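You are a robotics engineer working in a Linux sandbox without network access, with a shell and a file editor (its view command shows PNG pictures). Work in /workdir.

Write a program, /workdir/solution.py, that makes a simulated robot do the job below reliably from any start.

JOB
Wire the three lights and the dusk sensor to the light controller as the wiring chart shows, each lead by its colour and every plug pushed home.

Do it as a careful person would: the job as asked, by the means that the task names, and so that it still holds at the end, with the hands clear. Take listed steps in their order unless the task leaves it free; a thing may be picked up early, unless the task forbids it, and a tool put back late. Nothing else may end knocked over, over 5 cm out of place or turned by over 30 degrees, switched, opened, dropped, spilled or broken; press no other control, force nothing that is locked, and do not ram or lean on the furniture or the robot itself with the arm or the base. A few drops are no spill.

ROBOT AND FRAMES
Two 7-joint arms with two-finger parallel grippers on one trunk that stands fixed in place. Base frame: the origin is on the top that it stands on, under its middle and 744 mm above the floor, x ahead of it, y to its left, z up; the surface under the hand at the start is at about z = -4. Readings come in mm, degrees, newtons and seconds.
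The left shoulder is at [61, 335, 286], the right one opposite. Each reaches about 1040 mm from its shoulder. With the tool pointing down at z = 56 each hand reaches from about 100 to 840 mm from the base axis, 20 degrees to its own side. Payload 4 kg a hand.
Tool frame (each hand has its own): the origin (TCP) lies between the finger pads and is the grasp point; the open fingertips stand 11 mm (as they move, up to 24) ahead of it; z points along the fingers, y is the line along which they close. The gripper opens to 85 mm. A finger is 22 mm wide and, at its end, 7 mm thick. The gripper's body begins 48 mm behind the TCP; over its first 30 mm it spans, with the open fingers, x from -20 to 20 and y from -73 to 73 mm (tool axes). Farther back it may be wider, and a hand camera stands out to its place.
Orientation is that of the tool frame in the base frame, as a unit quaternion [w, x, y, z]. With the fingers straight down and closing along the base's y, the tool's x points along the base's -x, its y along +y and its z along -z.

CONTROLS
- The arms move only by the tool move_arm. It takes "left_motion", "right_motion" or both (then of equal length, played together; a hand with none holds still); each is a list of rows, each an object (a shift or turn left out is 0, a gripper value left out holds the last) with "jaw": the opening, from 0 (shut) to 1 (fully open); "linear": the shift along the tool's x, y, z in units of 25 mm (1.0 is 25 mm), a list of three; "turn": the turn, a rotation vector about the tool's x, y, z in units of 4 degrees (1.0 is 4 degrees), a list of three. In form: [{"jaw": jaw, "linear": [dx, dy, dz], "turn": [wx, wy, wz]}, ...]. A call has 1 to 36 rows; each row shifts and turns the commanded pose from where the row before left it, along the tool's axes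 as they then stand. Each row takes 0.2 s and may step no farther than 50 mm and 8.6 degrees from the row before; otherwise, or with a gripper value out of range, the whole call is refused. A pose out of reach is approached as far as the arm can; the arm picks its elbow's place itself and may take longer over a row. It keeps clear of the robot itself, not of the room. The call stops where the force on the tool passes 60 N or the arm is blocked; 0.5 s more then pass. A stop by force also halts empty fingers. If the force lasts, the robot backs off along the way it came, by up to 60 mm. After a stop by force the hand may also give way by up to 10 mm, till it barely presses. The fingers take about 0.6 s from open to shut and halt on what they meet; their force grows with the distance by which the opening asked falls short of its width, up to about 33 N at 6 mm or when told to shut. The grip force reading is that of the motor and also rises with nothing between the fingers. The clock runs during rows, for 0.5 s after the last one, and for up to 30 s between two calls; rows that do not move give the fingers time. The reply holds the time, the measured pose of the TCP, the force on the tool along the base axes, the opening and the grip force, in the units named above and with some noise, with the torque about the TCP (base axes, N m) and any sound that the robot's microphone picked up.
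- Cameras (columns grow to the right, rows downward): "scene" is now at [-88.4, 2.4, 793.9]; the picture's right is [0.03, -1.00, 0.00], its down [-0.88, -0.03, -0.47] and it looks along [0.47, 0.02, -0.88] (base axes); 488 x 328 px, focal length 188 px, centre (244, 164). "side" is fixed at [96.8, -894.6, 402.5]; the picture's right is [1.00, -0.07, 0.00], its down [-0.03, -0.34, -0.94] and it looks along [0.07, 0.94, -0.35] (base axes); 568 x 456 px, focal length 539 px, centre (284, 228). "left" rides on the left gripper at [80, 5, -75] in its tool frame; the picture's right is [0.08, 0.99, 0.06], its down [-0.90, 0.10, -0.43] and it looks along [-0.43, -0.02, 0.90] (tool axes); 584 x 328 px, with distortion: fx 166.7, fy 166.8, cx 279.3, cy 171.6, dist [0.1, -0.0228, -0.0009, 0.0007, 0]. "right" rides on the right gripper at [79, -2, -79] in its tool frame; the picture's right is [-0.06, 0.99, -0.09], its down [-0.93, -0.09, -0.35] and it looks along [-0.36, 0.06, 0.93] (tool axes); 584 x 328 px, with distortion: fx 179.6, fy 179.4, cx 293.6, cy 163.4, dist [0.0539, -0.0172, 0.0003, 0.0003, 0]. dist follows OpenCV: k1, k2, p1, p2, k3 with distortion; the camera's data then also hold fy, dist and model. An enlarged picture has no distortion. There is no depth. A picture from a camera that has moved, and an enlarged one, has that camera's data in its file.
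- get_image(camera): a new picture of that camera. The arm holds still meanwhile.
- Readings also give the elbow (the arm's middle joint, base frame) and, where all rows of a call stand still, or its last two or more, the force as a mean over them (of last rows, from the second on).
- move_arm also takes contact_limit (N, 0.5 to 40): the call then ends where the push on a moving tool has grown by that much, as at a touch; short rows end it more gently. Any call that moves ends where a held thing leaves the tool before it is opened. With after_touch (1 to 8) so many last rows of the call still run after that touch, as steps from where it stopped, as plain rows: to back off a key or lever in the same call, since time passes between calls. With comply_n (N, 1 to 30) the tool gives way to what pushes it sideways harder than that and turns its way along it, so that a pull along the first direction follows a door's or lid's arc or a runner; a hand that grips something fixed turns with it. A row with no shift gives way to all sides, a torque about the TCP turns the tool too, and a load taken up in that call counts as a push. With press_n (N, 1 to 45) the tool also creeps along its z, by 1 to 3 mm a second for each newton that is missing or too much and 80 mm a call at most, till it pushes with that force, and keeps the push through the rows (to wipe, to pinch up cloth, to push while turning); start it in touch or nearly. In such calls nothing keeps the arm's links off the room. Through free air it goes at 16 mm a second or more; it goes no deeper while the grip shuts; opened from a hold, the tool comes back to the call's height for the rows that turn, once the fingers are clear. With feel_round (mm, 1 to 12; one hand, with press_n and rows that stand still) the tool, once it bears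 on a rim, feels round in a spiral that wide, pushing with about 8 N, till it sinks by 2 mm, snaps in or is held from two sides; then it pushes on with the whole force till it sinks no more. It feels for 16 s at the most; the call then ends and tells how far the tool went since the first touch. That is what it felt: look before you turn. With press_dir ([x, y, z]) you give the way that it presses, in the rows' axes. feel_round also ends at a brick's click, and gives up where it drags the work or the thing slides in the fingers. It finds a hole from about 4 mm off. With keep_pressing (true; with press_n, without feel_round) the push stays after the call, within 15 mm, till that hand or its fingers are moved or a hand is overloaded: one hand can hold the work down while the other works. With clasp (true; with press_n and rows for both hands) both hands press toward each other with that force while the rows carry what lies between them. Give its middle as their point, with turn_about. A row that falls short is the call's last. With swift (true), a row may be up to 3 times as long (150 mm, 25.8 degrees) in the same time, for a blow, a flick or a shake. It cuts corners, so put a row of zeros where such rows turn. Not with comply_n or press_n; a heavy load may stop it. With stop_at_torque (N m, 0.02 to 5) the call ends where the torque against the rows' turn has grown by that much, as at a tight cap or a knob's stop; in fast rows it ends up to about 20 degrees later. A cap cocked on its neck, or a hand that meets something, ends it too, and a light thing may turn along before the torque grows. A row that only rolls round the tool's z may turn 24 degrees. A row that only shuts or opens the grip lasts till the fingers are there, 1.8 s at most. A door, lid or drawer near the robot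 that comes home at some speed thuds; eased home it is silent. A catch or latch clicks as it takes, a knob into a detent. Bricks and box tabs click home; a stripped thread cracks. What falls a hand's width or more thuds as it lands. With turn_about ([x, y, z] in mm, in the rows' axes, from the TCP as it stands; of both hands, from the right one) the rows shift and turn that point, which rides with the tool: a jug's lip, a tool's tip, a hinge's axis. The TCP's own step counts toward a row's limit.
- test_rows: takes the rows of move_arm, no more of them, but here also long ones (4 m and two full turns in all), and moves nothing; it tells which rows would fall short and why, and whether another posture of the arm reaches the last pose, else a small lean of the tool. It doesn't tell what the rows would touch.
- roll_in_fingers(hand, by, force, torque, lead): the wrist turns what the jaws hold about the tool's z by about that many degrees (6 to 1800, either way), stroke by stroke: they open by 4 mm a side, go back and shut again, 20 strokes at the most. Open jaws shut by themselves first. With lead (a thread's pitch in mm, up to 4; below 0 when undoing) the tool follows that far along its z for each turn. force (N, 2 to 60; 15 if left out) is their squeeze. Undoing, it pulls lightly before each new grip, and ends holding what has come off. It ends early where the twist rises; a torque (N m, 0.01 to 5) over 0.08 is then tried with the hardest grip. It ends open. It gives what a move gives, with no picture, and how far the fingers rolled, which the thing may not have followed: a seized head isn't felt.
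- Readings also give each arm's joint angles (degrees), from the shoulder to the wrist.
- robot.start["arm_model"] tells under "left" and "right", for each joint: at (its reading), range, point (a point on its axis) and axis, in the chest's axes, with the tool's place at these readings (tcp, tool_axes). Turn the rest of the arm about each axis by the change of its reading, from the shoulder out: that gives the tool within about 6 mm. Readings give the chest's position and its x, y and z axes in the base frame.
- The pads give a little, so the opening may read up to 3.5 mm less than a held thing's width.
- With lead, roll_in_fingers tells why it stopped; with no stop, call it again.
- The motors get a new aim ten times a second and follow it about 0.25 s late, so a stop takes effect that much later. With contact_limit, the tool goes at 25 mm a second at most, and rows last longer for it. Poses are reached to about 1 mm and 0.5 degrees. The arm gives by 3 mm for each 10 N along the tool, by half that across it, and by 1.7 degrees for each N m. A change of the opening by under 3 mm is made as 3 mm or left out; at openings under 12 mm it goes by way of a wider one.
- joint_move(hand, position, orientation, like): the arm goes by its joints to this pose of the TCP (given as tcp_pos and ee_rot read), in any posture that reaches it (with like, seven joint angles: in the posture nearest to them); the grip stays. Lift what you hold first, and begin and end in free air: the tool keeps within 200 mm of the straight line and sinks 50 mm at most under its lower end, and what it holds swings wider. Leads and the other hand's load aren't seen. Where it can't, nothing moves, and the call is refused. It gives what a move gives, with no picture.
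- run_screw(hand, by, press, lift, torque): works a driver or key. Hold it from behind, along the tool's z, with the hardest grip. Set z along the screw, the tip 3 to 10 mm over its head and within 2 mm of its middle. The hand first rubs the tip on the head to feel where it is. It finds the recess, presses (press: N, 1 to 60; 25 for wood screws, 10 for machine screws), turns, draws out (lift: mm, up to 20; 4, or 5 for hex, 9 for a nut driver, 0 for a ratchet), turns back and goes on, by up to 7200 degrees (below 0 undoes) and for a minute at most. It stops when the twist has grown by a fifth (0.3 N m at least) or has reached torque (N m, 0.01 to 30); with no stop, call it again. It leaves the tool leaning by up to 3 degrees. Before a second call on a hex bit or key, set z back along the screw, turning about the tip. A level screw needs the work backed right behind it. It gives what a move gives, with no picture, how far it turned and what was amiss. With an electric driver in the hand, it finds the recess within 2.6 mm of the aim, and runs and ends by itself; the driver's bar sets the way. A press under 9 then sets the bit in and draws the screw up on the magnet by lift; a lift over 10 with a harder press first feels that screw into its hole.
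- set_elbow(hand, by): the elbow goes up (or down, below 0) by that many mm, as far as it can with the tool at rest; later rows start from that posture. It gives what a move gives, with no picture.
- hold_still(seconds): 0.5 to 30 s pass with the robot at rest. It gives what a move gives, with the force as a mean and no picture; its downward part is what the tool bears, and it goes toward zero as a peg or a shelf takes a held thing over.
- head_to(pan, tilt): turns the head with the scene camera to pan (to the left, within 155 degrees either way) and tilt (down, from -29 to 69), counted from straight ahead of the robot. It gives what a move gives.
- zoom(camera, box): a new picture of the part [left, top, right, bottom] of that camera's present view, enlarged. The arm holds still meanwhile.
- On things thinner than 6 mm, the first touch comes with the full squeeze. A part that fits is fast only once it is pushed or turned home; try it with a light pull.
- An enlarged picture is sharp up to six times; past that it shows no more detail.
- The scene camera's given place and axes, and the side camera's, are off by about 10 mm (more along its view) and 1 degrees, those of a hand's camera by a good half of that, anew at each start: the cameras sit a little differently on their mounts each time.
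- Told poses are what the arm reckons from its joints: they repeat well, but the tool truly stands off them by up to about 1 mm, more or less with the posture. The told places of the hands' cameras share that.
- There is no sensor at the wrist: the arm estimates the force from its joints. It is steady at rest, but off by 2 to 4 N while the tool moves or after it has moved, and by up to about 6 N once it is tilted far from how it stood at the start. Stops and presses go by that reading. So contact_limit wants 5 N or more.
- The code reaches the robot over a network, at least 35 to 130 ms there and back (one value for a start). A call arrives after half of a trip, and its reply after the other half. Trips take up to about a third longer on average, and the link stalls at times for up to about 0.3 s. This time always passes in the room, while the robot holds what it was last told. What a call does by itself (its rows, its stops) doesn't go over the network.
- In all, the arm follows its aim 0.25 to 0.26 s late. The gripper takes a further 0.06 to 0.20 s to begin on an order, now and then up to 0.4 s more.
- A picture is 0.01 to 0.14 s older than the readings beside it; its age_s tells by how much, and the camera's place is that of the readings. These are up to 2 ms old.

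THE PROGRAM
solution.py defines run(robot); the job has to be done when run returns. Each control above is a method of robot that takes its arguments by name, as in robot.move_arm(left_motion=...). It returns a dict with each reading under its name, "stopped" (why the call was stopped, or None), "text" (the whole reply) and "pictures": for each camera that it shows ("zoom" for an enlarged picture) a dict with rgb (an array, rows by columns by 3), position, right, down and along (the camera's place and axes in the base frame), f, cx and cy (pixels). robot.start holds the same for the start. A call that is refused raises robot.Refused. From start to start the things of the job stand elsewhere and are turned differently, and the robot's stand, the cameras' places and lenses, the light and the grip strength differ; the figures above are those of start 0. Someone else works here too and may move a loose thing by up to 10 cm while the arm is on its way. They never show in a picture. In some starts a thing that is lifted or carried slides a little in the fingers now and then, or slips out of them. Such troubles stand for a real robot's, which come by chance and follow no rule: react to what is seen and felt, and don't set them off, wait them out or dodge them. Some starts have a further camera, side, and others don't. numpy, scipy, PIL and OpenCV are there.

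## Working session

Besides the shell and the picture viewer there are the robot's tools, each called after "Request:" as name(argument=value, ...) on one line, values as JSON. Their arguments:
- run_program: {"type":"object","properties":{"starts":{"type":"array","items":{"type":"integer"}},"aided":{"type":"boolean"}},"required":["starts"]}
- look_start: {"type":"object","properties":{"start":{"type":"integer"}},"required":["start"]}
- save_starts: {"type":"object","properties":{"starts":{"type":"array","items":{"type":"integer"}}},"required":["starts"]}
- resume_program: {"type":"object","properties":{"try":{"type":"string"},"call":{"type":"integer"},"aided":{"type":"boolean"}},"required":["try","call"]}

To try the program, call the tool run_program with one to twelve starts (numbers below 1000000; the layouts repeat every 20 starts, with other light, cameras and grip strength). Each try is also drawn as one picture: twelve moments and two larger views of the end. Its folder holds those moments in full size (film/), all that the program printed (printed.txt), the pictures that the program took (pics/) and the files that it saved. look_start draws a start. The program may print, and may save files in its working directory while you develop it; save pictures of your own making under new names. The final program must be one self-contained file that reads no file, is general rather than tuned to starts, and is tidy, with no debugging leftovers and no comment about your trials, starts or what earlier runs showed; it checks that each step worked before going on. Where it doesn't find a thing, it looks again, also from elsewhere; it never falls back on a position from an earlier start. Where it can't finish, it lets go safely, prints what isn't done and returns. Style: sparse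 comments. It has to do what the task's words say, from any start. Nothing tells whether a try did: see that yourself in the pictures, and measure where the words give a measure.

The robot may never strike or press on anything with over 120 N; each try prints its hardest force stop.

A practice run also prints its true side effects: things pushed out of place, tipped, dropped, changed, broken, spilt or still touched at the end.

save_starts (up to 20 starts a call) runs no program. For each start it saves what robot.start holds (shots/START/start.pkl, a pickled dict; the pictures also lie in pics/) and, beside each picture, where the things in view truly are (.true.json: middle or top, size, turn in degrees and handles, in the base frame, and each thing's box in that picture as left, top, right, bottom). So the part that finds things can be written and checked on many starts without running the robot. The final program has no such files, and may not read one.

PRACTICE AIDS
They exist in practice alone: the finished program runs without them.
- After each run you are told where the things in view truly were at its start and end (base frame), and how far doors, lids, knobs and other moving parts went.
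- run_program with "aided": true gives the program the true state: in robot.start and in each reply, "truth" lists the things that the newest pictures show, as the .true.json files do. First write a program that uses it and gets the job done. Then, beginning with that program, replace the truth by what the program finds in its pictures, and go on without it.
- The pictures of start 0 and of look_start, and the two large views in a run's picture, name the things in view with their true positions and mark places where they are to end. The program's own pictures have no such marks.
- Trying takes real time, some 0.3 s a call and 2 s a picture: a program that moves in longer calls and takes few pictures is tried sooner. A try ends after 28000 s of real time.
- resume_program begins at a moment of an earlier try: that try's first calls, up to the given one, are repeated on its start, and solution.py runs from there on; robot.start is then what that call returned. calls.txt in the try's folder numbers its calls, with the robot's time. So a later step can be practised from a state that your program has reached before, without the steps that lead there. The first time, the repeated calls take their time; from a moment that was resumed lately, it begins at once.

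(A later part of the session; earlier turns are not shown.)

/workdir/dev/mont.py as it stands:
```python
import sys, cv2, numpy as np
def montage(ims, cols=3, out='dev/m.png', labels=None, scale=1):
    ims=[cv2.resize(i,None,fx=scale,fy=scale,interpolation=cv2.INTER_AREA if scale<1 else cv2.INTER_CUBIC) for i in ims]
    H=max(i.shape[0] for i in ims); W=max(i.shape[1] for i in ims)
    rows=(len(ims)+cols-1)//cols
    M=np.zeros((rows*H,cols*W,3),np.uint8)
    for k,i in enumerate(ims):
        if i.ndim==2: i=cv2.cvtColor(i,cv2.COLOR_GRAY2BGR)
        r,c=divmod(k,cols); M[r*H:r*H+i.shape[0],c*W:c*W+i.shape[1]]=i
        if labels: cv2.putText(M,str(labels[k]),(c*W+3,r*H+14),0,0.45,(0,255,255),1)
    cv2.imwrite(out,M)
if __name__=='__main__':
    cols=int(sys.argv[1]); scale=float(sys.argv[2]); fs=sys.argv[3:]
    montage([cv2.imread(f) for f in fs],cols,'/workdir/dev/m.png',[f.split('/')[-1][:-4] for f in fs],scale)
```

```bash
cd /workdir && cat src/j_job.py
```

```text
# ---------------------------------------------------------------- the job

class Job:
    """Looks at the table, makes the most promising move and looks again, until all is wired."""

    def __init__(self, site):
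        self.site, self.rig, self.planner = site, site.rig, Planner(site)
        self.efforts, self.drawn, self.tidied = Counter(), None, False

    def park(self):
        for arm in self.rig.arms.values():
            attempt(arm.park)

    def peer(self, point):
        """Brings a hand's camera to see a point that is hidden from the head, and gives its name."""
        post = min(self.rig.posts, key=lambda post: length(post - point))
        away = unit((point - post) * [1, 1, 0])
        point = point + away * max(75 - length((point - post)[:2]), 0)
        for arm in sorted(self.rig.arms.values(), key=lambda arm: length(arm.foot - point)):
            if attempt(arm.view_from, point[None], point + 260 * Z + 110 * away, Z):
                return arm.hand
        raise Trouble('no hand can look there')

    def photograph(self, table, camera, points, times):
        rig = self.rig
        eye, blinds = rig.eye(camera), rig.arms[camera].blinds() if camera in HANDS else rig.space(*HANDS)
        views = [rig.true(view) for view in rig.tiles(camera, eye.project(points[~blinds.hides(eye.position, points)]), times)]
        if not views:
            raise Trouble('the table is not in view')
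        dbg_views(self, views, blinds)
        table.add(views, blinds, self.site.width)
        for home in self.site.seated.values():
            sight = unit(home.middle - eye.position)
            table.plugs = [plug for plug in table.plugs if plug.colour != home.colour or length(np.cross(sight, plug.middle - home.middle)) > 16]

    def search(self, table, spot):
        points = table.points(20)
        self.photograph(table, self.peer(spot + 15 * Z), points[length(points - spot) < 190], 2.2)

    def overview(self):
        self.park()
        table = TableMap(self.site.bench, 40, 430, 630)
        self.photograph(table, 'scene', table.points(20), 4)
        return table

    def covers(self, colour, run, table):
        """Where a run passes under the cords and plugs that are plugged in."""
        wired = [plug for plug in self.site.seated.values() if plug.colour != colour]
        covers = [table.underpasses(colour, run, {plug.colour for plug in wired})]
        for plug in wired:
            inward, left, _ = Frame(plug.middle, plug.pin).local(run).T
            covers.append(np.flatnonzero((inward[1:] > -60) & (left[1:] * left[:-1] < 0)))
        return np.concatenate(covers)

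    def ends_of(self, colour, table):
        site = self.site
        names = sorted(site.chart[colour], key=lambda name: (name not in site.seated, site.bench.local(site.sockets[name].origin)[1]))
        plugs = [site.seated[name] for name in names if name in site.seated]
        # The trace of a wired lead must not cut across between its plugs.
        barrier = [(plugs[0].middle + plugs[1].middle) / 2 + step * plugs[0].pin for step in (-25, 25)] if len(plugs) == 2 else []
        plugs = (plugs + [plug for plug in table.plugs if plug.colour == colour])[:2]
        run = table.trace(colour, np.vstack([self.rig.posts, *barrier]), *[plug.tail for plug in plugs])
        bodies = [plug.at(np.linspace(0, -1.5, 8)[:, None] * X) for plug in plugs]
        run = np.vstack([*bodies[:1], run, *[body[::-1] for body in bodies[1:]]])
        if len(run) < 9:
            raise Trouble(f'the {colour} cord cannot be followed')
        if names[0] not in site.seated and (run[0] - run[-1]) @ site.bench.left > 0:
            names.reverse()
        return [End(colour, *names[::way], plug, run[::way], self.covers(colour, run[::way], table), site.wrap_length(run[::way]))
                for way, plug in zip((1, -1), plugs + [None, None])]

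    def loose_ends(self, table):
        """The ends still to be plugged in; the hands look for those that the head does not see."""
        searched, empty = [], set(self.site.sockets) - set(self.site.seated)
        while True:
            ends, spots = [], []
            for colour in COLOURS:
                try:
                    if empty & set(self.site.chart[colour]):
                        ends += [end for end in self.ends_of(colour, table) if end.socket in empty]
                except Trouble as trouble:
                    print(trouble)
                    spots += [self.site.bench.at(-150, left) for left in (400, -400, 0)]
            spots = [end.run[0] + 30 * unit(end.run[0] - end.run[6]) for end in ends if not end.plug] + spots
            spots = [spot for spot in spots if all(length(spot - other) > 70 for other in searched)]
            if not spots or len(searched) == 4:
                self.park()
                table.plugs = [end.plug for end in ends if end.plug]
                dbg_state(self, table, ends)
                return ends
            searched.append(spots[0])
            attempt(self.search, table, spots[0])

    def touch_down(self, arm, depth):
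        """Lowers the fingers till they touch, and gives the TCP's place there."""
        if not arm.slide(arm.aim[0] - depth * Z, step=1, contact_limit=6):
            raise Trouble('the table was not felt')
        return arm.pose[0]

    def feel_table(self):
        table = self.overview()
        self.site.width = np.median([plug.width - 0.3 for plug in table.plugs] + [self.site.width])
        move = self.planner.touching(table)
        arm, bench = move.arm, self.site.bench
        arm.travel(move.postures[0], move.poses[0])
        try:
            arm.open_to(16)
            arm.ease(move.poses[1])
            height = self.touch_down(arm, 26)[2] - finger_reach(arm.gap)
        finally:
            arm.slide(*move.poses[0])
        dbg('table', height, 'width', self.site.width, [t['centre'][2] - t['size'][0] / 2 for t in _TRUTH.get('now', []) if 'plug' in t['name']])
        self.rig.table = bench.origin[2] = height
        self.site.furnish()

    def close_look(self, move, opening):
        """Hovers over the thing to be taken and maps the table round it."""
        arm = move.arm
        arm.travel(move.postures[0], move.poses[0])
        arm.open_to(opening)
        view = self.rig.true(self.rig.look(arm.hand, around(move.spot, 50)))
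        table = TableMap(Frame(np.append(move.spot[:2], self.rig.table), X), 60, 60, 60)
        table.add([view], arm.blinds(), self.site.width)
        return view, table

    def lower_onto(self, arm, pose):
        if self.planner.clearance(*pose) < 0:
            raise Trouble('there is no room for the fingers')
        arm.slide(pose[0] + 45 * Z, pose[1])
        if arm.slide(pose[0] + 20 * Z, contact_limit=8) or length(arm.pose[0] - arm.aim[0]) > 3:
            raise Trouble(f'the {arm.hand} hand does not get down there')

    def sight_plug(self, move):
        """The plug as seen from near by, and whether another cord lies where the fingers go."""
        colour = move.plug.colour
        view, table = self.close_look(move, self.site.width + 12)
        near = [plug for plug in table.plugs if plug.colour == colour and length(plug.middle - move.spot) < 25 and plug.pin @ move.plug.pin > 0.8]
        guess = replace(near[0] if near else move.plug, width=self.site.width)
        flat = guess.turn[2, 2] > 0.999 and table.elbow_room(colour, guess.at(np.linspace(-2, 1.5, 8)[:, None] * X)).min() > 9
        plug = measure_plug(view, guess, (1.5, 1.5, 0.5, 1, 1, 3, 0.5) if flat else (2, 2, 2, 6, 3, 3, 0.15))
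        dbg_plug('hover', view, plug, move.plug)
        if plug.score < 0.55 or filling(view, plug) < 0.6:
            raise Trouble(f'the {colour} plug is not where it was')
        self.site.width = plug.width if flat else self.site.width
        top = plug.at([(x, y, 0.5) for x in np.arange(-0.9, 1, 0.1) for y in (-0.35, 0, 0.35)] + [(x, 0, 0.2) for x in np.arange(1, 1.5, 0.1)])
        flanks = plug.at(grid(-0.35 * Z, X, Y, np.linspace(-1, 0.8, 10), np.linspace(-1.1, 1.1, 12))).reshape(2, -1, 3)
        beside = sum(table.distance([other], flanks).min(1) < 2 for other in COLOURS if other != colour).max()
        dbg('  beside', beside, table.elbow_room(colour, view.on_plane(view.project(top), table.frame.origin)).min())
        if beside > 1 or beside and table.elbow_room(colour, view.on_plane(view.project(top), table.frame.origin)).min() < 0.5:
            raise Trouble(f'a cord lies over the {colour} plug')
        return plug, beside

    def take_plug(self, move):
        """Grips the plug, above any cord beside it, and gives the tool's pose in the plug's frame."""
        arm, lean = move.arm, abs(move.grip[1][2, 1])
        plug, crowded = self.sight_plug(move)
        pitch = max(np.degrees(np.arcsin(-plug.pin[2])) - 10, 0)
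        p, R = compose((plug.middle, spin(Z, heading(plug.pin)) @ spin(Y, pitch)), move.grip)
        opening = self.site.width + 7.5 + 14 * lean
        arm.open_to(opening)
        self.lower_onto(arm, (p, R))
        for lift in (max(self.rig.table + 4.5 + plug.width / 2 - plug.middle[2], 1),) if crowded else (0, 3.5):
            arm.open_to(opening)
            if arm.slide(p + lift * Z, step=2, contact_limit=6):
                arm.slide(arm.pose[0] + 1.5 * Z)
                if crowded:
                    raise Trouble(f'something lies against the {plug.colour} plug')
            if length(arm.pose[0] - p - lift * Z) > 4:
                break
            arm.open_to(0)
            dbg('  grip', lift, arm.gap, arm.force, arm.pose[0] - p)
            if -2 < arm.gap - self.site.width < 2.3 + 8 * lean:
                return compose(inverse(plug.pose), arm.pose)
        raise Trouble(f'the {plug.colour} plug was not gripped well')

    def take_cord(self, move, colour):
        arm, spot, R = move.arm, move.spot, move.poses[1][1]
        view, table = self.close_look(move, 16)
        dbg_image('cord', view.rgb)
        cord = table.points(1)[table.cords[colour]]
        if not len(cord) or length(cord - spot).min() > 15:
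            raise Trouble(f'the {colour} cord is not where it was')
        cord = cord[length(cord - cord[length(cord - spot).argmin()]) < 14]
        if table.elbow_room(colour, cord).min() < 4.5:
            raise Trouble(f'another cord lies against the {colour} one')
        along = np.linalg.svd(cord - cord.mean(0))[2][0]
        swing = spin(Z, wrap(2 * (heading(along) - heading(R[:, 0]))) / 2)
        self.lower_onto(arm, (cord.mean(0) + swing @ (move.poses[1][0] - spot), swing @ R))
        arm.slide(arm.aim[0] - 14 * Z, step=3, contact_limit=6)
        arm.slide(self.touch_down(arm, 16) + 0.8 * Z)
        arm.open_to(0)
        dbg('  cord grip', arm.gap, arm.force, arm.pose[0][2] - self.rig.table - 24)
        if not 0.2 < arm.gap < 6.5:
            raise Trouble(f'the {colour} cord was not gripped well')

    def sight_grip(self, arm, end, grip):
        """The tool's pose in the frame of the held plug, and the socket's hole, as the hand's camera sees them."""
        socket = self.site.sockets[end.socket]
        guess = Plug(end.colour, *compose(arm.pose, inverse(squared(grip))), self.site.width)
        view = self.rig.true(self.rig.look(arm.hand, np.vstack([around(guess.middle, 32), around(socket.origin, 9)])))
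        plug = measure_plug(view, guess, (0.6, 0.7, 0.6, 3, 1.2, 1, 0.15))
        dbg_plug('held', view, plug, guess)
        grip = compose(inverse(plug.pose), arm.pose)
        if plug.score > 0.7:
            return grip, hole_near(view, socket)
        shaded = plug.score > 0.52 and length(plug.tail - guess.tail) < 3
        if shaded or self.rig.room.hides(view.position, guess.at([(-1.6, 0, 0), (0, -0.7, 0), (0, 0.7, 0), (1.2, 0, 0)])).any():
            return squared(grip), socket.origin
        raise Trouble(f'the {end.colour} plug sits badly in the fingers')

    def push_home(self, arm, seat, inward, feel):
        """Pushes, giving way sideways, till the plug has snapped in and bears on the front; tells whether it does."""
        rig, calm = self.rig, arm.force
        snaps, limit, steps = rig.heard.count('snap'), 46, [(-9, 99)] * 3
        if (seat[0] - arm.pose[0]) @ inward > 10:
            arm.slide(seat[0] - 10 * inward, step=4, contact_limit=8)
        if feel:
            arm.rows([{}] * 3, press_n=15, press_dir=(inward @ seat[1]).tolist(), feel_round=4)
        for _ in range(24):
            force = arm.force - calm
            push, short, snapped = -force @ inward, (seat[0] - arm.pose[0]) @ inward, rig.heard.count('snap') > snaps
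            dbg('  push', push, 'short', short, 'F', force + push * inward, 'turn', angle_between(seat[1], arm.pose[1]))
            limit = min(limit, push + 5) if snapped else limit
            entered, stalled = short < 0.6 * self.site.width, push < steps[-3][0] + 1.5 and short > steps[-3][1] - 0.7
            if push > (limit if entered else 14 + 8 * feel) or stalled or short < -5:
                break
            steps.append((push, short))
            aside = force + push * inward
            give = unit(aside) * np.clip(0.6 * (length(aside) - 1.5), 0, 3)
            if arm.slide(arm.aim[0] + 3.5 * inward + give, seat[1] @ arm.pose[1].T @ arm.aim[1], step=2.5):
                break
        dbg('  pushed', push, 'short', short, 'snap', rig.heard.count('snap') - snaps, 'off', (arm.pose[0] - seat[0]) @ np.array([np.cross(Z, inward), Z]).T, 'strength', arm.strength(arm.q, inward))
        if entered:
            self.site.pushes.append(push - 4 if snapped else min(push + 8, 38))
        arm.slide(*arm.pose, step=8)
        return rig.heard.count('snap') > snaps and short < 4.5

    def take_boot(self, arm, home, grip):
        """Shifts the grip to the boot of a plug that stands in its socket; gives the pose in which the fingers bear on its shoulders."""
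        p, R = grip
        corner = p + finger_reach(home.width) * R[:, 2] + 11 * R[:, 0] * np.sign(R[0, 0])
        p, R = compose(home.pose, (p - [corner[0] + home.width, 0, max(corner[2] + 1.5, 0)], R))
        if self.planner.clearance(p - 4 * home.pin, R) < 0:
            return None
        arm.open_to(home.width + 7)
        arm.slide(p - 4 * home.pin, R, contact_limit=8)
        arm.open_to(0)
        dbg('  boot', arm.gap, arm.force, (arm.pose[0] - p) @ home.turn); dbg_fingers(arm, 'boot')
        return p, R

    def insert(self, end, move, grip):
        arm, inward = move.arm, self.site.sockets[end.socket].inward
        gate, turn = compose(move.poses[-1], inverse(move.grip))
        for feel in (False, True, True):
            arm.ease(compose((gate - 7 * turn[:, 2], turn), grip))
            with suppress(Refusal):
                for posture in arm.bracing(arm.q, arm.aim, inward, self.site.push + 4)[1:]:
                    dbg('  brace', arm.strength(arm.q, inward), arm.strength(posture, inward))
                    arm.hop(posture, arm.aim)
            grip, hole = self.sight_grip(arm, end, grip)
            home = Plug(end.colour, hole - self.site.width * inward, turn, self.site.width)
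            seat = compose(home.pose, grip)
            if self.planner.clearance(*seat) < -1 or angle_between(grip[1], move.grip[1]) > 20:
                raise Trouble(f'the {end.colour} plug has slid too far in the fingers')
            arm.ease((seat[0] - 17 * inward, seat[1]))
            snapped = self.push_home(arm, seat, inward, feel)
            slipped = not snapped and (seat[0] - arm.pose[0]) @ inward < 1.5
            if slipped:
                seat = self.take_boot(arm, home, grip) or seat
                snapped = self.push_home(arm, seat, inward, False)
            if snapped:
                self.site.seated[end.socket] = home
                return
            for _ in range(8):
                if (seat[0] - arm.pose[0]) @ inward < 14 + 4 * slipped:
                    arm.slide(arm.aim[0] - 7 * inward, step=4)
            if slipped:
                break
        raise Trouble(f'the {end.colour} plug does not go into {end.socket}')

    def set_down(self, move):
        """Takes a held plug back along its way to where there is room, and lowers it."""
        arm = move.arm
        reached = min(range(1, len(move.poses)), key=lambda k: length(move.poses[k][0] - arm.pose[0]) + angle_between(move.poses[k][1], arm.pose[1]))
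        for k in range(reached - 1, 1, -1):
            p, R = move.poses[k]
            arm.slide(p, R)
            low = np.append(p[:2], move.poses[1][0][2] + 6)
            if self.planner.clearance(np.linspace(low, p, 5), R) > 22 or k == 2:
                arm.slide(low, contact_limit=6)
                return
            arm.steer(move.postures[k], move.poses[k - 1:1:-1])

    def let_go(self, arm):
        """Opens the fingers and draws them off by the way that has most room."""
        arm.open_to(self.site.width + 11)
        p, R = arm.pose
        rise = self.rig.table + 100 - p[2]
        if rise > 5:
            upright = unit(Z - R[:, 1] * R[2, 1])
            ways = [np.linspace(p, p + max(rise, 30) * spin(R[:, 1], lean) @ upright, 6)[1:] for lean in (0, -15, 15, -30, 30)]
            way = max(ways, key=lambda way: min(self.planner.clearance(way, R), 8) + min(self.planner.clearance(way[-1], R), 25) / 5)
            arm.slide(way[-1], R, contact_limit=15)
        for twist in (25, -25, 50, -50):
            if not any(arm.get_clear() for _ in range(4) if arm.pose[0][2] < self.rig.table + 270):
                dbg_fingers(arm, 'free') if twist != 25 else 0
                return
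            dbg_fingers(arm, 'caught')
            self.shake_off(arm, twist)

    def shake_off(self, arm, twist):
        """Gives slack to a loop that has caught on the fingers, so that it drops off."""
        p, R = arm.pose
        dbg('shake', p, arm.force)
        toward = unit(unit(arm.force) - 0.2 * Z)
        for far in (160, 120, 80, 40):
            low = p + far * toward
            low[2] = max(low[2], self.rig.table + 45)
            if min(self.planner.clearance(np.linspace(p, low, 8), R), self.planner.clearance(low, R @ spin(Z, twist))) > 12:
                arm.slide(low, contact_limit=12)
                arm.open_to(48)
                arm.slide(arm.aim[0], R @ spin(Z, twist), contact_limit=9)
                arm.open_to(self.site.width)
                arm.slide(arm.aim[0], R, contact_limit=9)
                return

    def plug_in(self, end, move):
        self.planner.shunned.append(move.spot)
        grip = self.take_plug(move)
        if not self.efforts[end.socket]:
            self.planner.shunned.pop()
        try:
            move.arm.follow(move.poses[2:], move.postures[2:-1])
            self.insert(end, move, grip)
        except Trouble:
            if move.arm.gap > 2:
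                attempt(self.set_down, move)
            raise
        self.planner.shunned.clear()
        print(f'{end.colour} is in {end.socket}')

    def draw_out(self, end, move):
        self.planner.shunned.append(move.spot)
        if move.plug:
            self.take_plug(move)
        else:
            self.take_cord(move, end.colour)
        self.drawn = end.socket
        move.arm.follow(move.poses[2:-1], move.postures[2:-2])
        self.planner.shunned.pop()
        move.arm.slide(move.poses[-2][0] - 6 * Z, move.poses[-2][1], step=4, contact_limit=7)

    def precedence(self, end, ends, table):
        """A lead that is begun comes first, then one that needs room, lies on top and buries no plug; of its ends, the one that pulls."""
        site = self.site
        names, others = site.chart[end.colour], [other for other in ends if other.colour != end.colour]
        buried = 0
        for other in others:
            plug, far, home = np.array([site.sockets[name].local(np.array([*other.run[[0, -1]], site.sockets[other.socket].origin]))
                                        for name in names]).transpose(1, 2, 0)
            buried += ((plug[0] > -130) & (np.abs(plug[1]) < 65) | (plug[1] * far[1] < 0) & (plug[1] * home[1] < 0)).any()
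        covered = len(table.underpasses(end.colour, end.run, {other.colour for other in others}))
        lead = (6 * (end.partner in site.seated or self.drawn in names) + 3 * (end.wrapped > 0) - buried - min(covered, 2)
                - 0.7 * sum(self.efforts[name] for name in names))
        pull = length(site.sockets[end.socket].origin - end.run[-1]) - length(end.run[0] - end.run[-1])
        dbg('  rank', end.colour, end.socket, buried, covered, lead, pull)
        return lead, end.colour, (-pull if end.wrapped else pull) + 150 * (end.socket == self.drawn)

    def next_move(self, end, table):
        """What to do about an end: the step and its move, which is None if there is none."""
        planner, efforts = self.planner, self.efforts[end.socket]
        whim = 30 * min(efforts, 4)
        planner.avoid(plug for plug in table.plugs if plug is not end.plug)
        direct = end.plug and not end.wrapped and not planner.setbacks(end.plug.middle) and planner.plugging(end, whim)
        dbg('  snag', end.socket, end.snag(0, self.site.sockets[end.socket].at(-35)), bool(direct))
        if direct and end.snag(0, self.site.sockets[end.socket].at(-35)) < 40 + 15 * efforts ** 2:
            return self.plug_in, direct
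        planner.avoid(plug for plug in table.plugs if plug.colour != end.colour)
        draw = planner.drawing(end, table, whim)
        return (self.draw_out, draw) if draw else (self.plug_in, direct)

    def moves(self, table):
        """Yields ends with their steps and moves, best first; the last resort is to take a wired lead off a loose plug."""
        ends = self.loose_ends(table)
        for end in sorted(ends, key=lambda end: self.precedence(end, ends, table), reverse=True):
            yield end, *self.next_move(end, table)
        self.planner.shunned.clear()
        for end, colour in itertools.product(ends, COLOURS):
            if set(self.site.chart[colour]) <= set(self.site.seated) and table.distance([colour], end.run[:8]).min() < 14:
                cover = self.ends_of(colour, table)[0]
                yield cover, self.draw_out, self.planner.clearing(cover, table, end.run[:8], 60)

    def advance(self):
        """Makes one move."""
        for end, step, move in self.moves(self.overview()):
            dbg('try', end.colour, end.socket, 'plug' if step == self.plug_in else 'draw', dbg_move(move))
            if move:
                attempt(step, end, move)
                self.efforts[end.socket] += end.socket not in self.site.seated
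                self.let_go(move.arm)
                self.site.furnish()
                return
        raise Trouble('no move was found')

    def looks_home(self, home, camera):
        view = self.rig.true(self.rig.look(camera, around(home.middle, 45)))
        plug = measure_plug(view, home, (1.5, 0.7, 0.2, 2, 0.5, 0.5, 0.2))
        dbg_plug('seat', view, plug, home)
        return plug.score > 0.4 and filling(view, plug) > 0.5 and (home.middle - plug.middle) @ home.pin < 3.5

    def check_seat(self, name):
        """Looks whether a plug is still home in its socket, from near by if the head leaves a doubt."""
        rig, home = self.rig, self.site.seated[name]
        hidden = rig.space(*HANDS).hides(rig.eye('scene').position, np.array([home.middle, home.tail]) + 13 * Z).any()
        if (hidden or not self.looks_home(home, 'scene')) and not self.looks_home(home, self.peer(home.middle + 13 * Z)):
            del self.site.seated[name]
            self.site.furnish()
            raise Trouble(f'the plug in {name} is not home')

    def strays(self, table):
        """The wired leads that lie against the robot's stand."""
        stand, searched, strays = self.rig.stand, [], []
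        for colour in COLOURS:
            run = self.ends_of(colour, table)[0].run
            for spot in sorted(run[(stand.distance(run) < 25) | (stand.distance(run) < 70) & ~table.read(table.seen, run)], key=stand.distance):
                if all(length(spot - other) > 110 for other in searched):
                    searched.append(spot)
                    attempt(self.search, table, spot)
            end = self.ends_of(colour, table)[0]
            dbg('  stray', colour, stand.distance(run).min(), stand.distance(end.run).min())
            if stand.distance(end.run).min() < 8:
                strays.append(end)
        self.park()
        dbg_map(table, [], [self.ends_of(colour, table)[0].run for colour in COLOURS])
        return strays

    def tidy(self):
        """Lays the wired leads clear of the robot."""
        for tries in range(8):
            table = self.overview()
            strays = self.strays(table)
            if not strays:
                return
            points, table.plugs = table.points(8), []
            rims = points[np.abs(self.rig.stand.distance(points) - 5) < 4]
            self.planner.avoid([])
            end = strays[tries % len(strays)]
            if move := self.planner.clearing(end, table, rims, 15 * tries):
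                attempt(self.draw_out, end, move)
                self.let_go(move.arm)
        raise Trouble('a lead may still lie against the robot')

    def wire(self):
        seated = self.site.seated
        if not any(attempt(self.feel_table) for _ in range(3)):
            raise Trouble("the table's height is not known")
        idle = 0
        for _ in range(70):
            self.rig.heard = ''
            idle = 0 if attempt(self.advance) else idle + 1
            if len(seated) == 8:
                self.tidied = attempt(self.tidy)
            if len(seated) == 8 or 'pop' in self.rig.heard:
                for name in list(seated):
                    self.park()
                    attempt(self.check_seat, name)
            if len(seated) == 8 or idle == 3:
                return


def run(robot):
    site = Site(Rig(robot))
    job = Job(site)
    if attempt(site.survey) or attempt(site.survey):
        attempt(job.wire)
    job.park()
    missing = [name for name in LETTERS + DEVICES if name not in site.seated]
    if missing:
        print('not done: no plug in', ', '.join(missing))
    else:
        print('done: all eight plugs are home' if job.tidied else 'not done: the leads are not all laid clear of the robot')
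    dbg_end(site)
```

```bash
cd /workdir && cat dev/log.sh; bash dev/log.sh 031_start357 170 | grep -v -e rank -e ' push ' | tail -90
```

```text
#!/bin/bash
# compact view of a try's log
grep -v -e ' words ' -e 'None \[.stops so far[^]]*\]' -e ' sight ' -e ' strips ' -e '^chart' -e "{'A'" -e '   push ' -e '> move_arm stopped.*force on the tool changed' -e '> joint_move' -e '   hover .*score \(0.[89]\|1\)' -e '   held .*score \(0.[89]\|1\)' -e '   grip ' -e ' try .* draw [lr]' -e 'heard: snap' -e ' ends ' -e ' bench ' -e '   rank ' -e '   hole 0.[6-9]' -e ' resync ' -e ' is in ' -e 'beside [01]' -e ' refused ' -e '   seat .*score \(0.[6-9]\|1\)' -e 'cord grip [123]' -e ' table ' -e 'pushed .* snap 1' -e 'hop off.*\[[- ]*[0-2]\.[0-9 ] *-*[0-2]\.[0-9 ] *-*[0-2]\.[0-9 ]*\]$' -e '^done' /workdir/runs/$1/log.txt | sed -e 's/ [0-9]*s\]/]/' -e 's/\. / /g' -e 's/\.\]/]/g' -e 's/  */ /g' -e 's/\[ /[/g' -e 's/; the commanded pose.*//' -e 's/stopped[a-z 0-9]*([a-z]* hand)://' -e 's/the force on the tool changed by as much as was asked/touch/' -e 's/ r-*0 c/ c/' -e 's/ swing / s/' -e 's/ worth / w/' -e 's/ n[0-9]* h[45][0-9] [0-9]*$//' | cut -c1-${2:-150} | uniq
there is no room for the fingers
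[680] snag SENSOR 0.0 False
[680] draw yellow SENSOR at 0 P [-121 -42] > [-111 17] s-45 w-108 to [-111 17] then 114 snag 0 l t0 l-8 c44 n8 h87 10
there is no room for the fingers
[702] snag SENSOR 0.0 False
[702] draw yellow SENSOR at 131 P [-91 42] > [-93 212] s-23 w-117 to [-110 82] then 150 snag 0 l t0 l0 c29 n9 h71 1
[705] hover yellow score 0.77 fill 1.0 w 15.09 [-5.3 0.2 -1.2] [-1 -13 -4] true None
a cord lies over the yellow plug
[721] snag SENSOR 0.0 False
[721] draw yellow SENSOR at 123 P [-90 42] > [-92 212] s-22 w-294 to [-107 89] then 134 snag 0 l t0 l0 c26 n9 h71 1
[724] hover yellow score 0.78 fill 1.0 w 15.08 [-5.1 0 -1.5] [-0.8 -12.8 -3.9] true None
a cord lies over the yellow plug
[744] snag SENSOR 0.0 False
[744] draw yellow SENSOR at 72 C [-107 -4] > [-171 85] s70 w-33 to [-144 17] then 139 snag 0 l t0 l0 c22 n10 h71 2
[779] snag SENSOR 0.0 False
[779] draw yellow SENSOR at 105 C [-80 -60] > [-236 8] s-64 w-8 to [-131 11] then 200 snag 0 l t0 l0 c75 n10 h71 2
[815] snag SPOT 0.0 False
[815] draw white SPOT at 0 P [-58 -282] > [-190 -483] s90 w-11 to [-190 -483] then 75 snag 0 r t-31 l8 c32 n11 h76 20
[843] snag D 0.0 True
[843] try white D plug l t10 l8 r-13 c111 n17 h176
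[865] brace 40.08 40.01
[866] brace 40.09 41.24
[867] brace 40.81 42.49
[868] brace 42.34 43.84
[869] brace 43.14 45.29
[870] brace 44.5 46.91
[878] pushed 18.42 short 11.45 snap 0 off [0.2 -0.1] strength 56.3
[885] > move_arm  it sank and bears again, or is held from two sides
[906] snag SPOT 0.0 False
[906] draw white SPOT at 0 P [-197 -430] > [-270 -512] s90 w49 to [-270 -512] then 70 snag 0 r t-16 l0 c19 n11 h73 26
[935] snag SPOT 0.0 True
[935] try white SPOT plug r t20 l0 r55 c107 n15 h73
[956] brace 46.18 44.76
[957] brace 45.23 44.23
[958] brace 44.28 45.31
[959] brace 45.11 47.61
[960] brace 46.77 51.0
[986] snag SENSOR 0.0 False
[986] draw yellow SENSOR at 0 P [-137 11] > [-91 -27] s-90 w35 to [-91 -27] then 156 snag 0 l t0 l0 c30 n11 h71 12
[1018] snag SENSOR 0.0 False
[1018] draw yellow SENSOR at 0 P [-90 -35] > [-121 16] s-45 w53 to [-121 16] then 175 snag 0 l t0 l0 c29 n8 h71 2
[1047] snag SENSOR 0.0 False
[1047] draw yellow SENSOR at 0 P [-121 11] > [-181 6] s-90 w45 to [-181 6] then 178 snag 0 l t0F l-0 c34 n11 h71 4
[1079] snag SENSOR 0.0 False
[1079] draw yellow SENSOR at 0 P [-179 -4] > [-123 17] s-45 w63 to [-123 17] then 129 snag 0 l t0 l0 c44 n8 h71 9
[1108] snag SENSOR 0.0 False
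[1108] draw yellow SENSOR at 116 C [-236 12] > [-276 56] s-17 w37 to [-167 17] then 200 snag 0 l t0 l0 c65 n7 h71 2
[1139] snag SENSOR 0.0 False
[1139] draw yellow SENSOR at 0 P [-168 7] > [-108 3] s-45 w76 to [-108 3] then 133 snag 0 l t0 l0 c33 n8 h71 1
[1168] snag SENSOR 0.0 False
[1168] draw yellow SENSOR at 0 P [-107 -4] > [-99 56] s-90 w34 to [-99 56] then 109 snag 0 l t0 l0 c35 n11 h71 23
[1189] > move_arm None ['heard: thud']
[1202] snag SENSOR 0.0 False
[1202] draw yellow SENSOR at 0 P [-153 -14] > [-74 137] s0 w47 to [-74 137] then 98 snag 0 l t0F l-0 c40 n9 h71 27
[1231] snag SENSOR 0.0 False
[1231] draw yellow SENSOR at 99 P [-92 138] > [-96 308] s52 w-193 to [-131 216] then 140 snag 0 l t16 l8 c24 n9 h75 4
[1259] snag SENSOR 0.0 False
[1259] draw yellow SENSOR at 190 C [-163 222] > [-182 279] s19 w-206 to [-170 117] then 300 snag 0 r t-16F l0 c61 n7 h73 1
[1259] pads SENSOR 96
[1259] draw yellow SENSOR at 190 C [-163 222] > [-196 272] s25 w-355 to [-164 117] then 300 snag 0 r t-16F l0 c56 n7 h73 1
[1269] cord grip 0.0 [-1.7 -0.4 1.3] 1.92
the yellow cord was not gripped well
[1283] snag SENSOR 0.0 False
[1283] draw yellow SENSOR at 286 P [-126 318] > [-147 374] s7 w-241 to [-173 117] then 300 snag 0 r t0 l8 c47 n7 h74 1
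[1283] draw yellow SENSOR at 286 P [-126 318] > [-147 374] s7 w-396 to [-173 117] then 300 snag 0 r t0 l8 c47 n7 h74 1
[1309] snag SENSOR 0.0 False
[1309] draw yellow SENSOR at 0 P [-166 96] > [-155 37] s0 w25 to [-155 37] then 147 snag 0 l t0 l-16 c44 n7 h75 1
[1334] snag SENSOR 0.0 False
[1334] draw yellow SENSOR at 0 P [-143 92] > [-159 34] s90 w30 to [-159 34] then 155 snag 0 l t0 l-8 c28 n11 h74 5
the yellow plug was not gripped well
the yellow cord is not in view
[1368] snag SENSOR 0.0 True
[1368] try yellow SENSOR plug r t20 l8 r37 c233 n33 h414
[1421] brace 30.86 31.73
[1422] brace 31.76 34.47
[1423] brace 34.02 39.75
[1424] brace 37.98 49.25
[1450] snag C 0.0 False
[1450] try yellow C plug -
[1450] try white SPOT draw -
no move was found
[1457] snag C 0.0 False
[1457] try yellow C plug -
[1457] try white SPOT draw -
no move was found
[1464] snag C 0.0 False
[1464] try yellow C plug -
[1464] try white SPOT draw -
no move was found
not done: no plug in C
```

View /workdir/runs/031_start357/film.png

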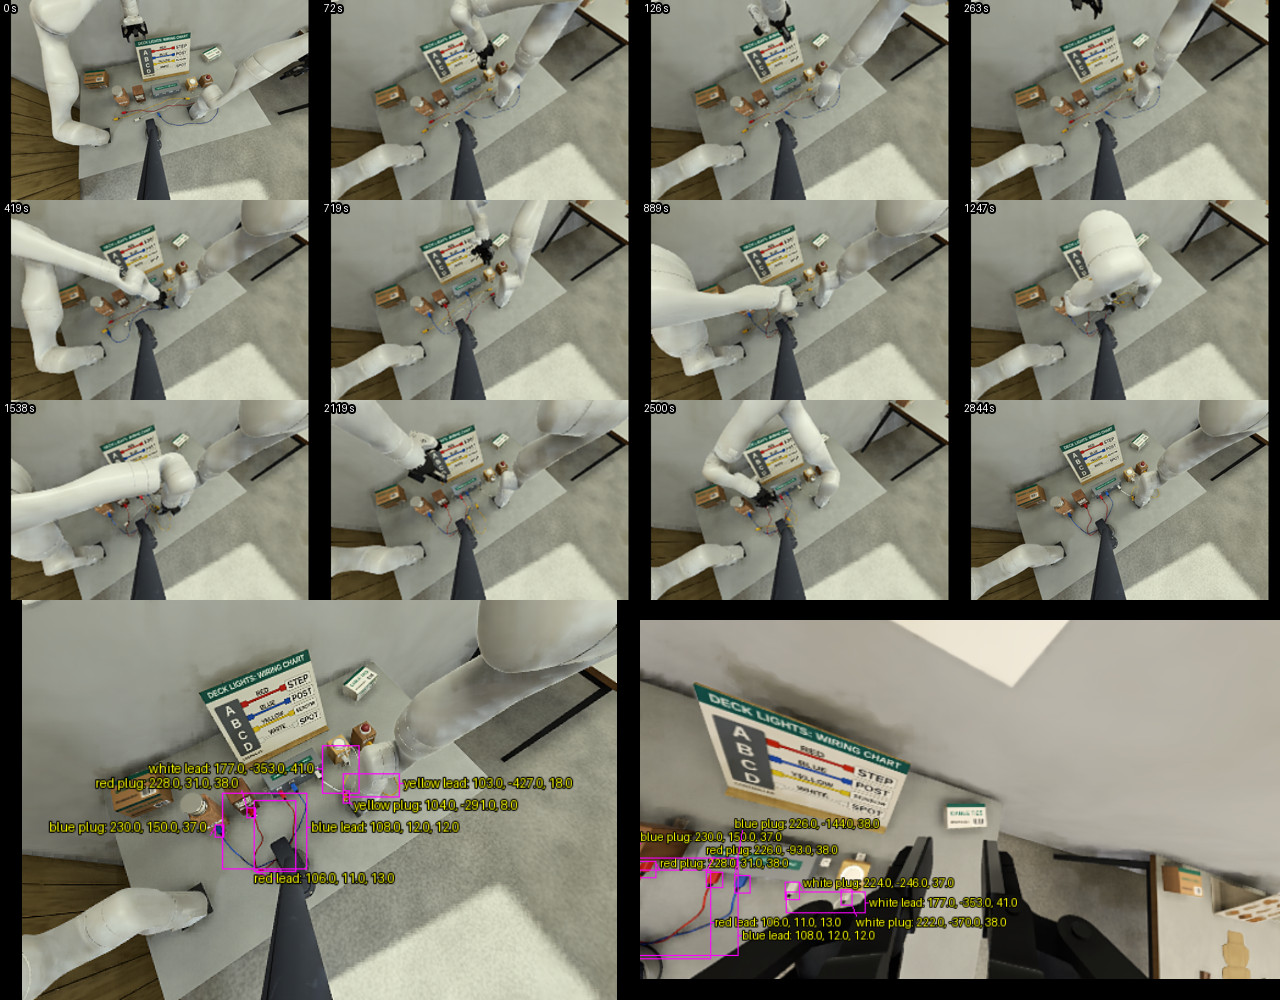

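```bash
cd /workdir && cat dev/maps.sh; ls runs/031_start357 | head -20; ls runs/031_start357 | grep -c map; ls runs/031_start357 | grep map | tr '\n' ' '
```

```text
#!/bin/bash
# maps.sh cols scale run:call ...
c=$1; s=$2; shift; shift; L=""
for x in "$@"; do r=${x%%:*}; for k in $(echo ${x##*:} | tr ',' ' '); do L="$L $(ls /workdir/runs/$r/d$(printf %04d $k)_*map.jpg)"; done; done
python3 /workdir/dev/mont.py $c $s $L
calls.txt
d0009_001_chart.jpg
d0012_002_front.jpg
d0013_003_front.jpg
d0014_004_front.jpg
d0016_005_front.jpg
d0019_006_front.jpg
d0022_007_front.jpg
d0024_008_front.jpg
d0028_009_front.jpg
d0031_010_front.jpg
d0036_011_front.jpg
d0040_012_front.jpg
d0049_013_front.jpg
d0053_014_front.jpg
d0056_015_front.jpg
d0058_016_front.jpg
d0060_017_front.jpg
d0065_018_front.jpg
d0068_019_front.jpg
38
d0109_026_map.jpg d0157_032_map.jpg d0192_036_map.jpg d0243_043_map.jpg d0293_051_map.jpg d0333_055_map.jpg d0379_062_map.jpg d0413_066_map.jpg d0445_071_map.jpg d0493_078_map.jpg d0524_083_map.jpg d0654_095_map.jpg d0680_101_map.jpg d0702_106_map.jpg d0721_111_map.jpg d0744_117_map.jpg d0779_121_map.jpg d0815_125_map.jpg d0843_129_map.jpg d0906_137_map.jpg d0935_141_map.jpg d0986_147_map.jpg d1018_151_map.jpg d1047_155_map.jpg d1079_159_map.jpg d1108_163_map.jpg d1139_166_map.jpg d1168_170_map.jpg d1202_174_map.jpg d1231_178_map.jpg d1259_182_map.jpg d1283_185_map.jpg d1309_189_map.jpg d1334_193_map.jpg d1368_200_map.jpg d1450_206_map.jpg d1457_208_map.jpg d1464_210_map.jpg 
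```

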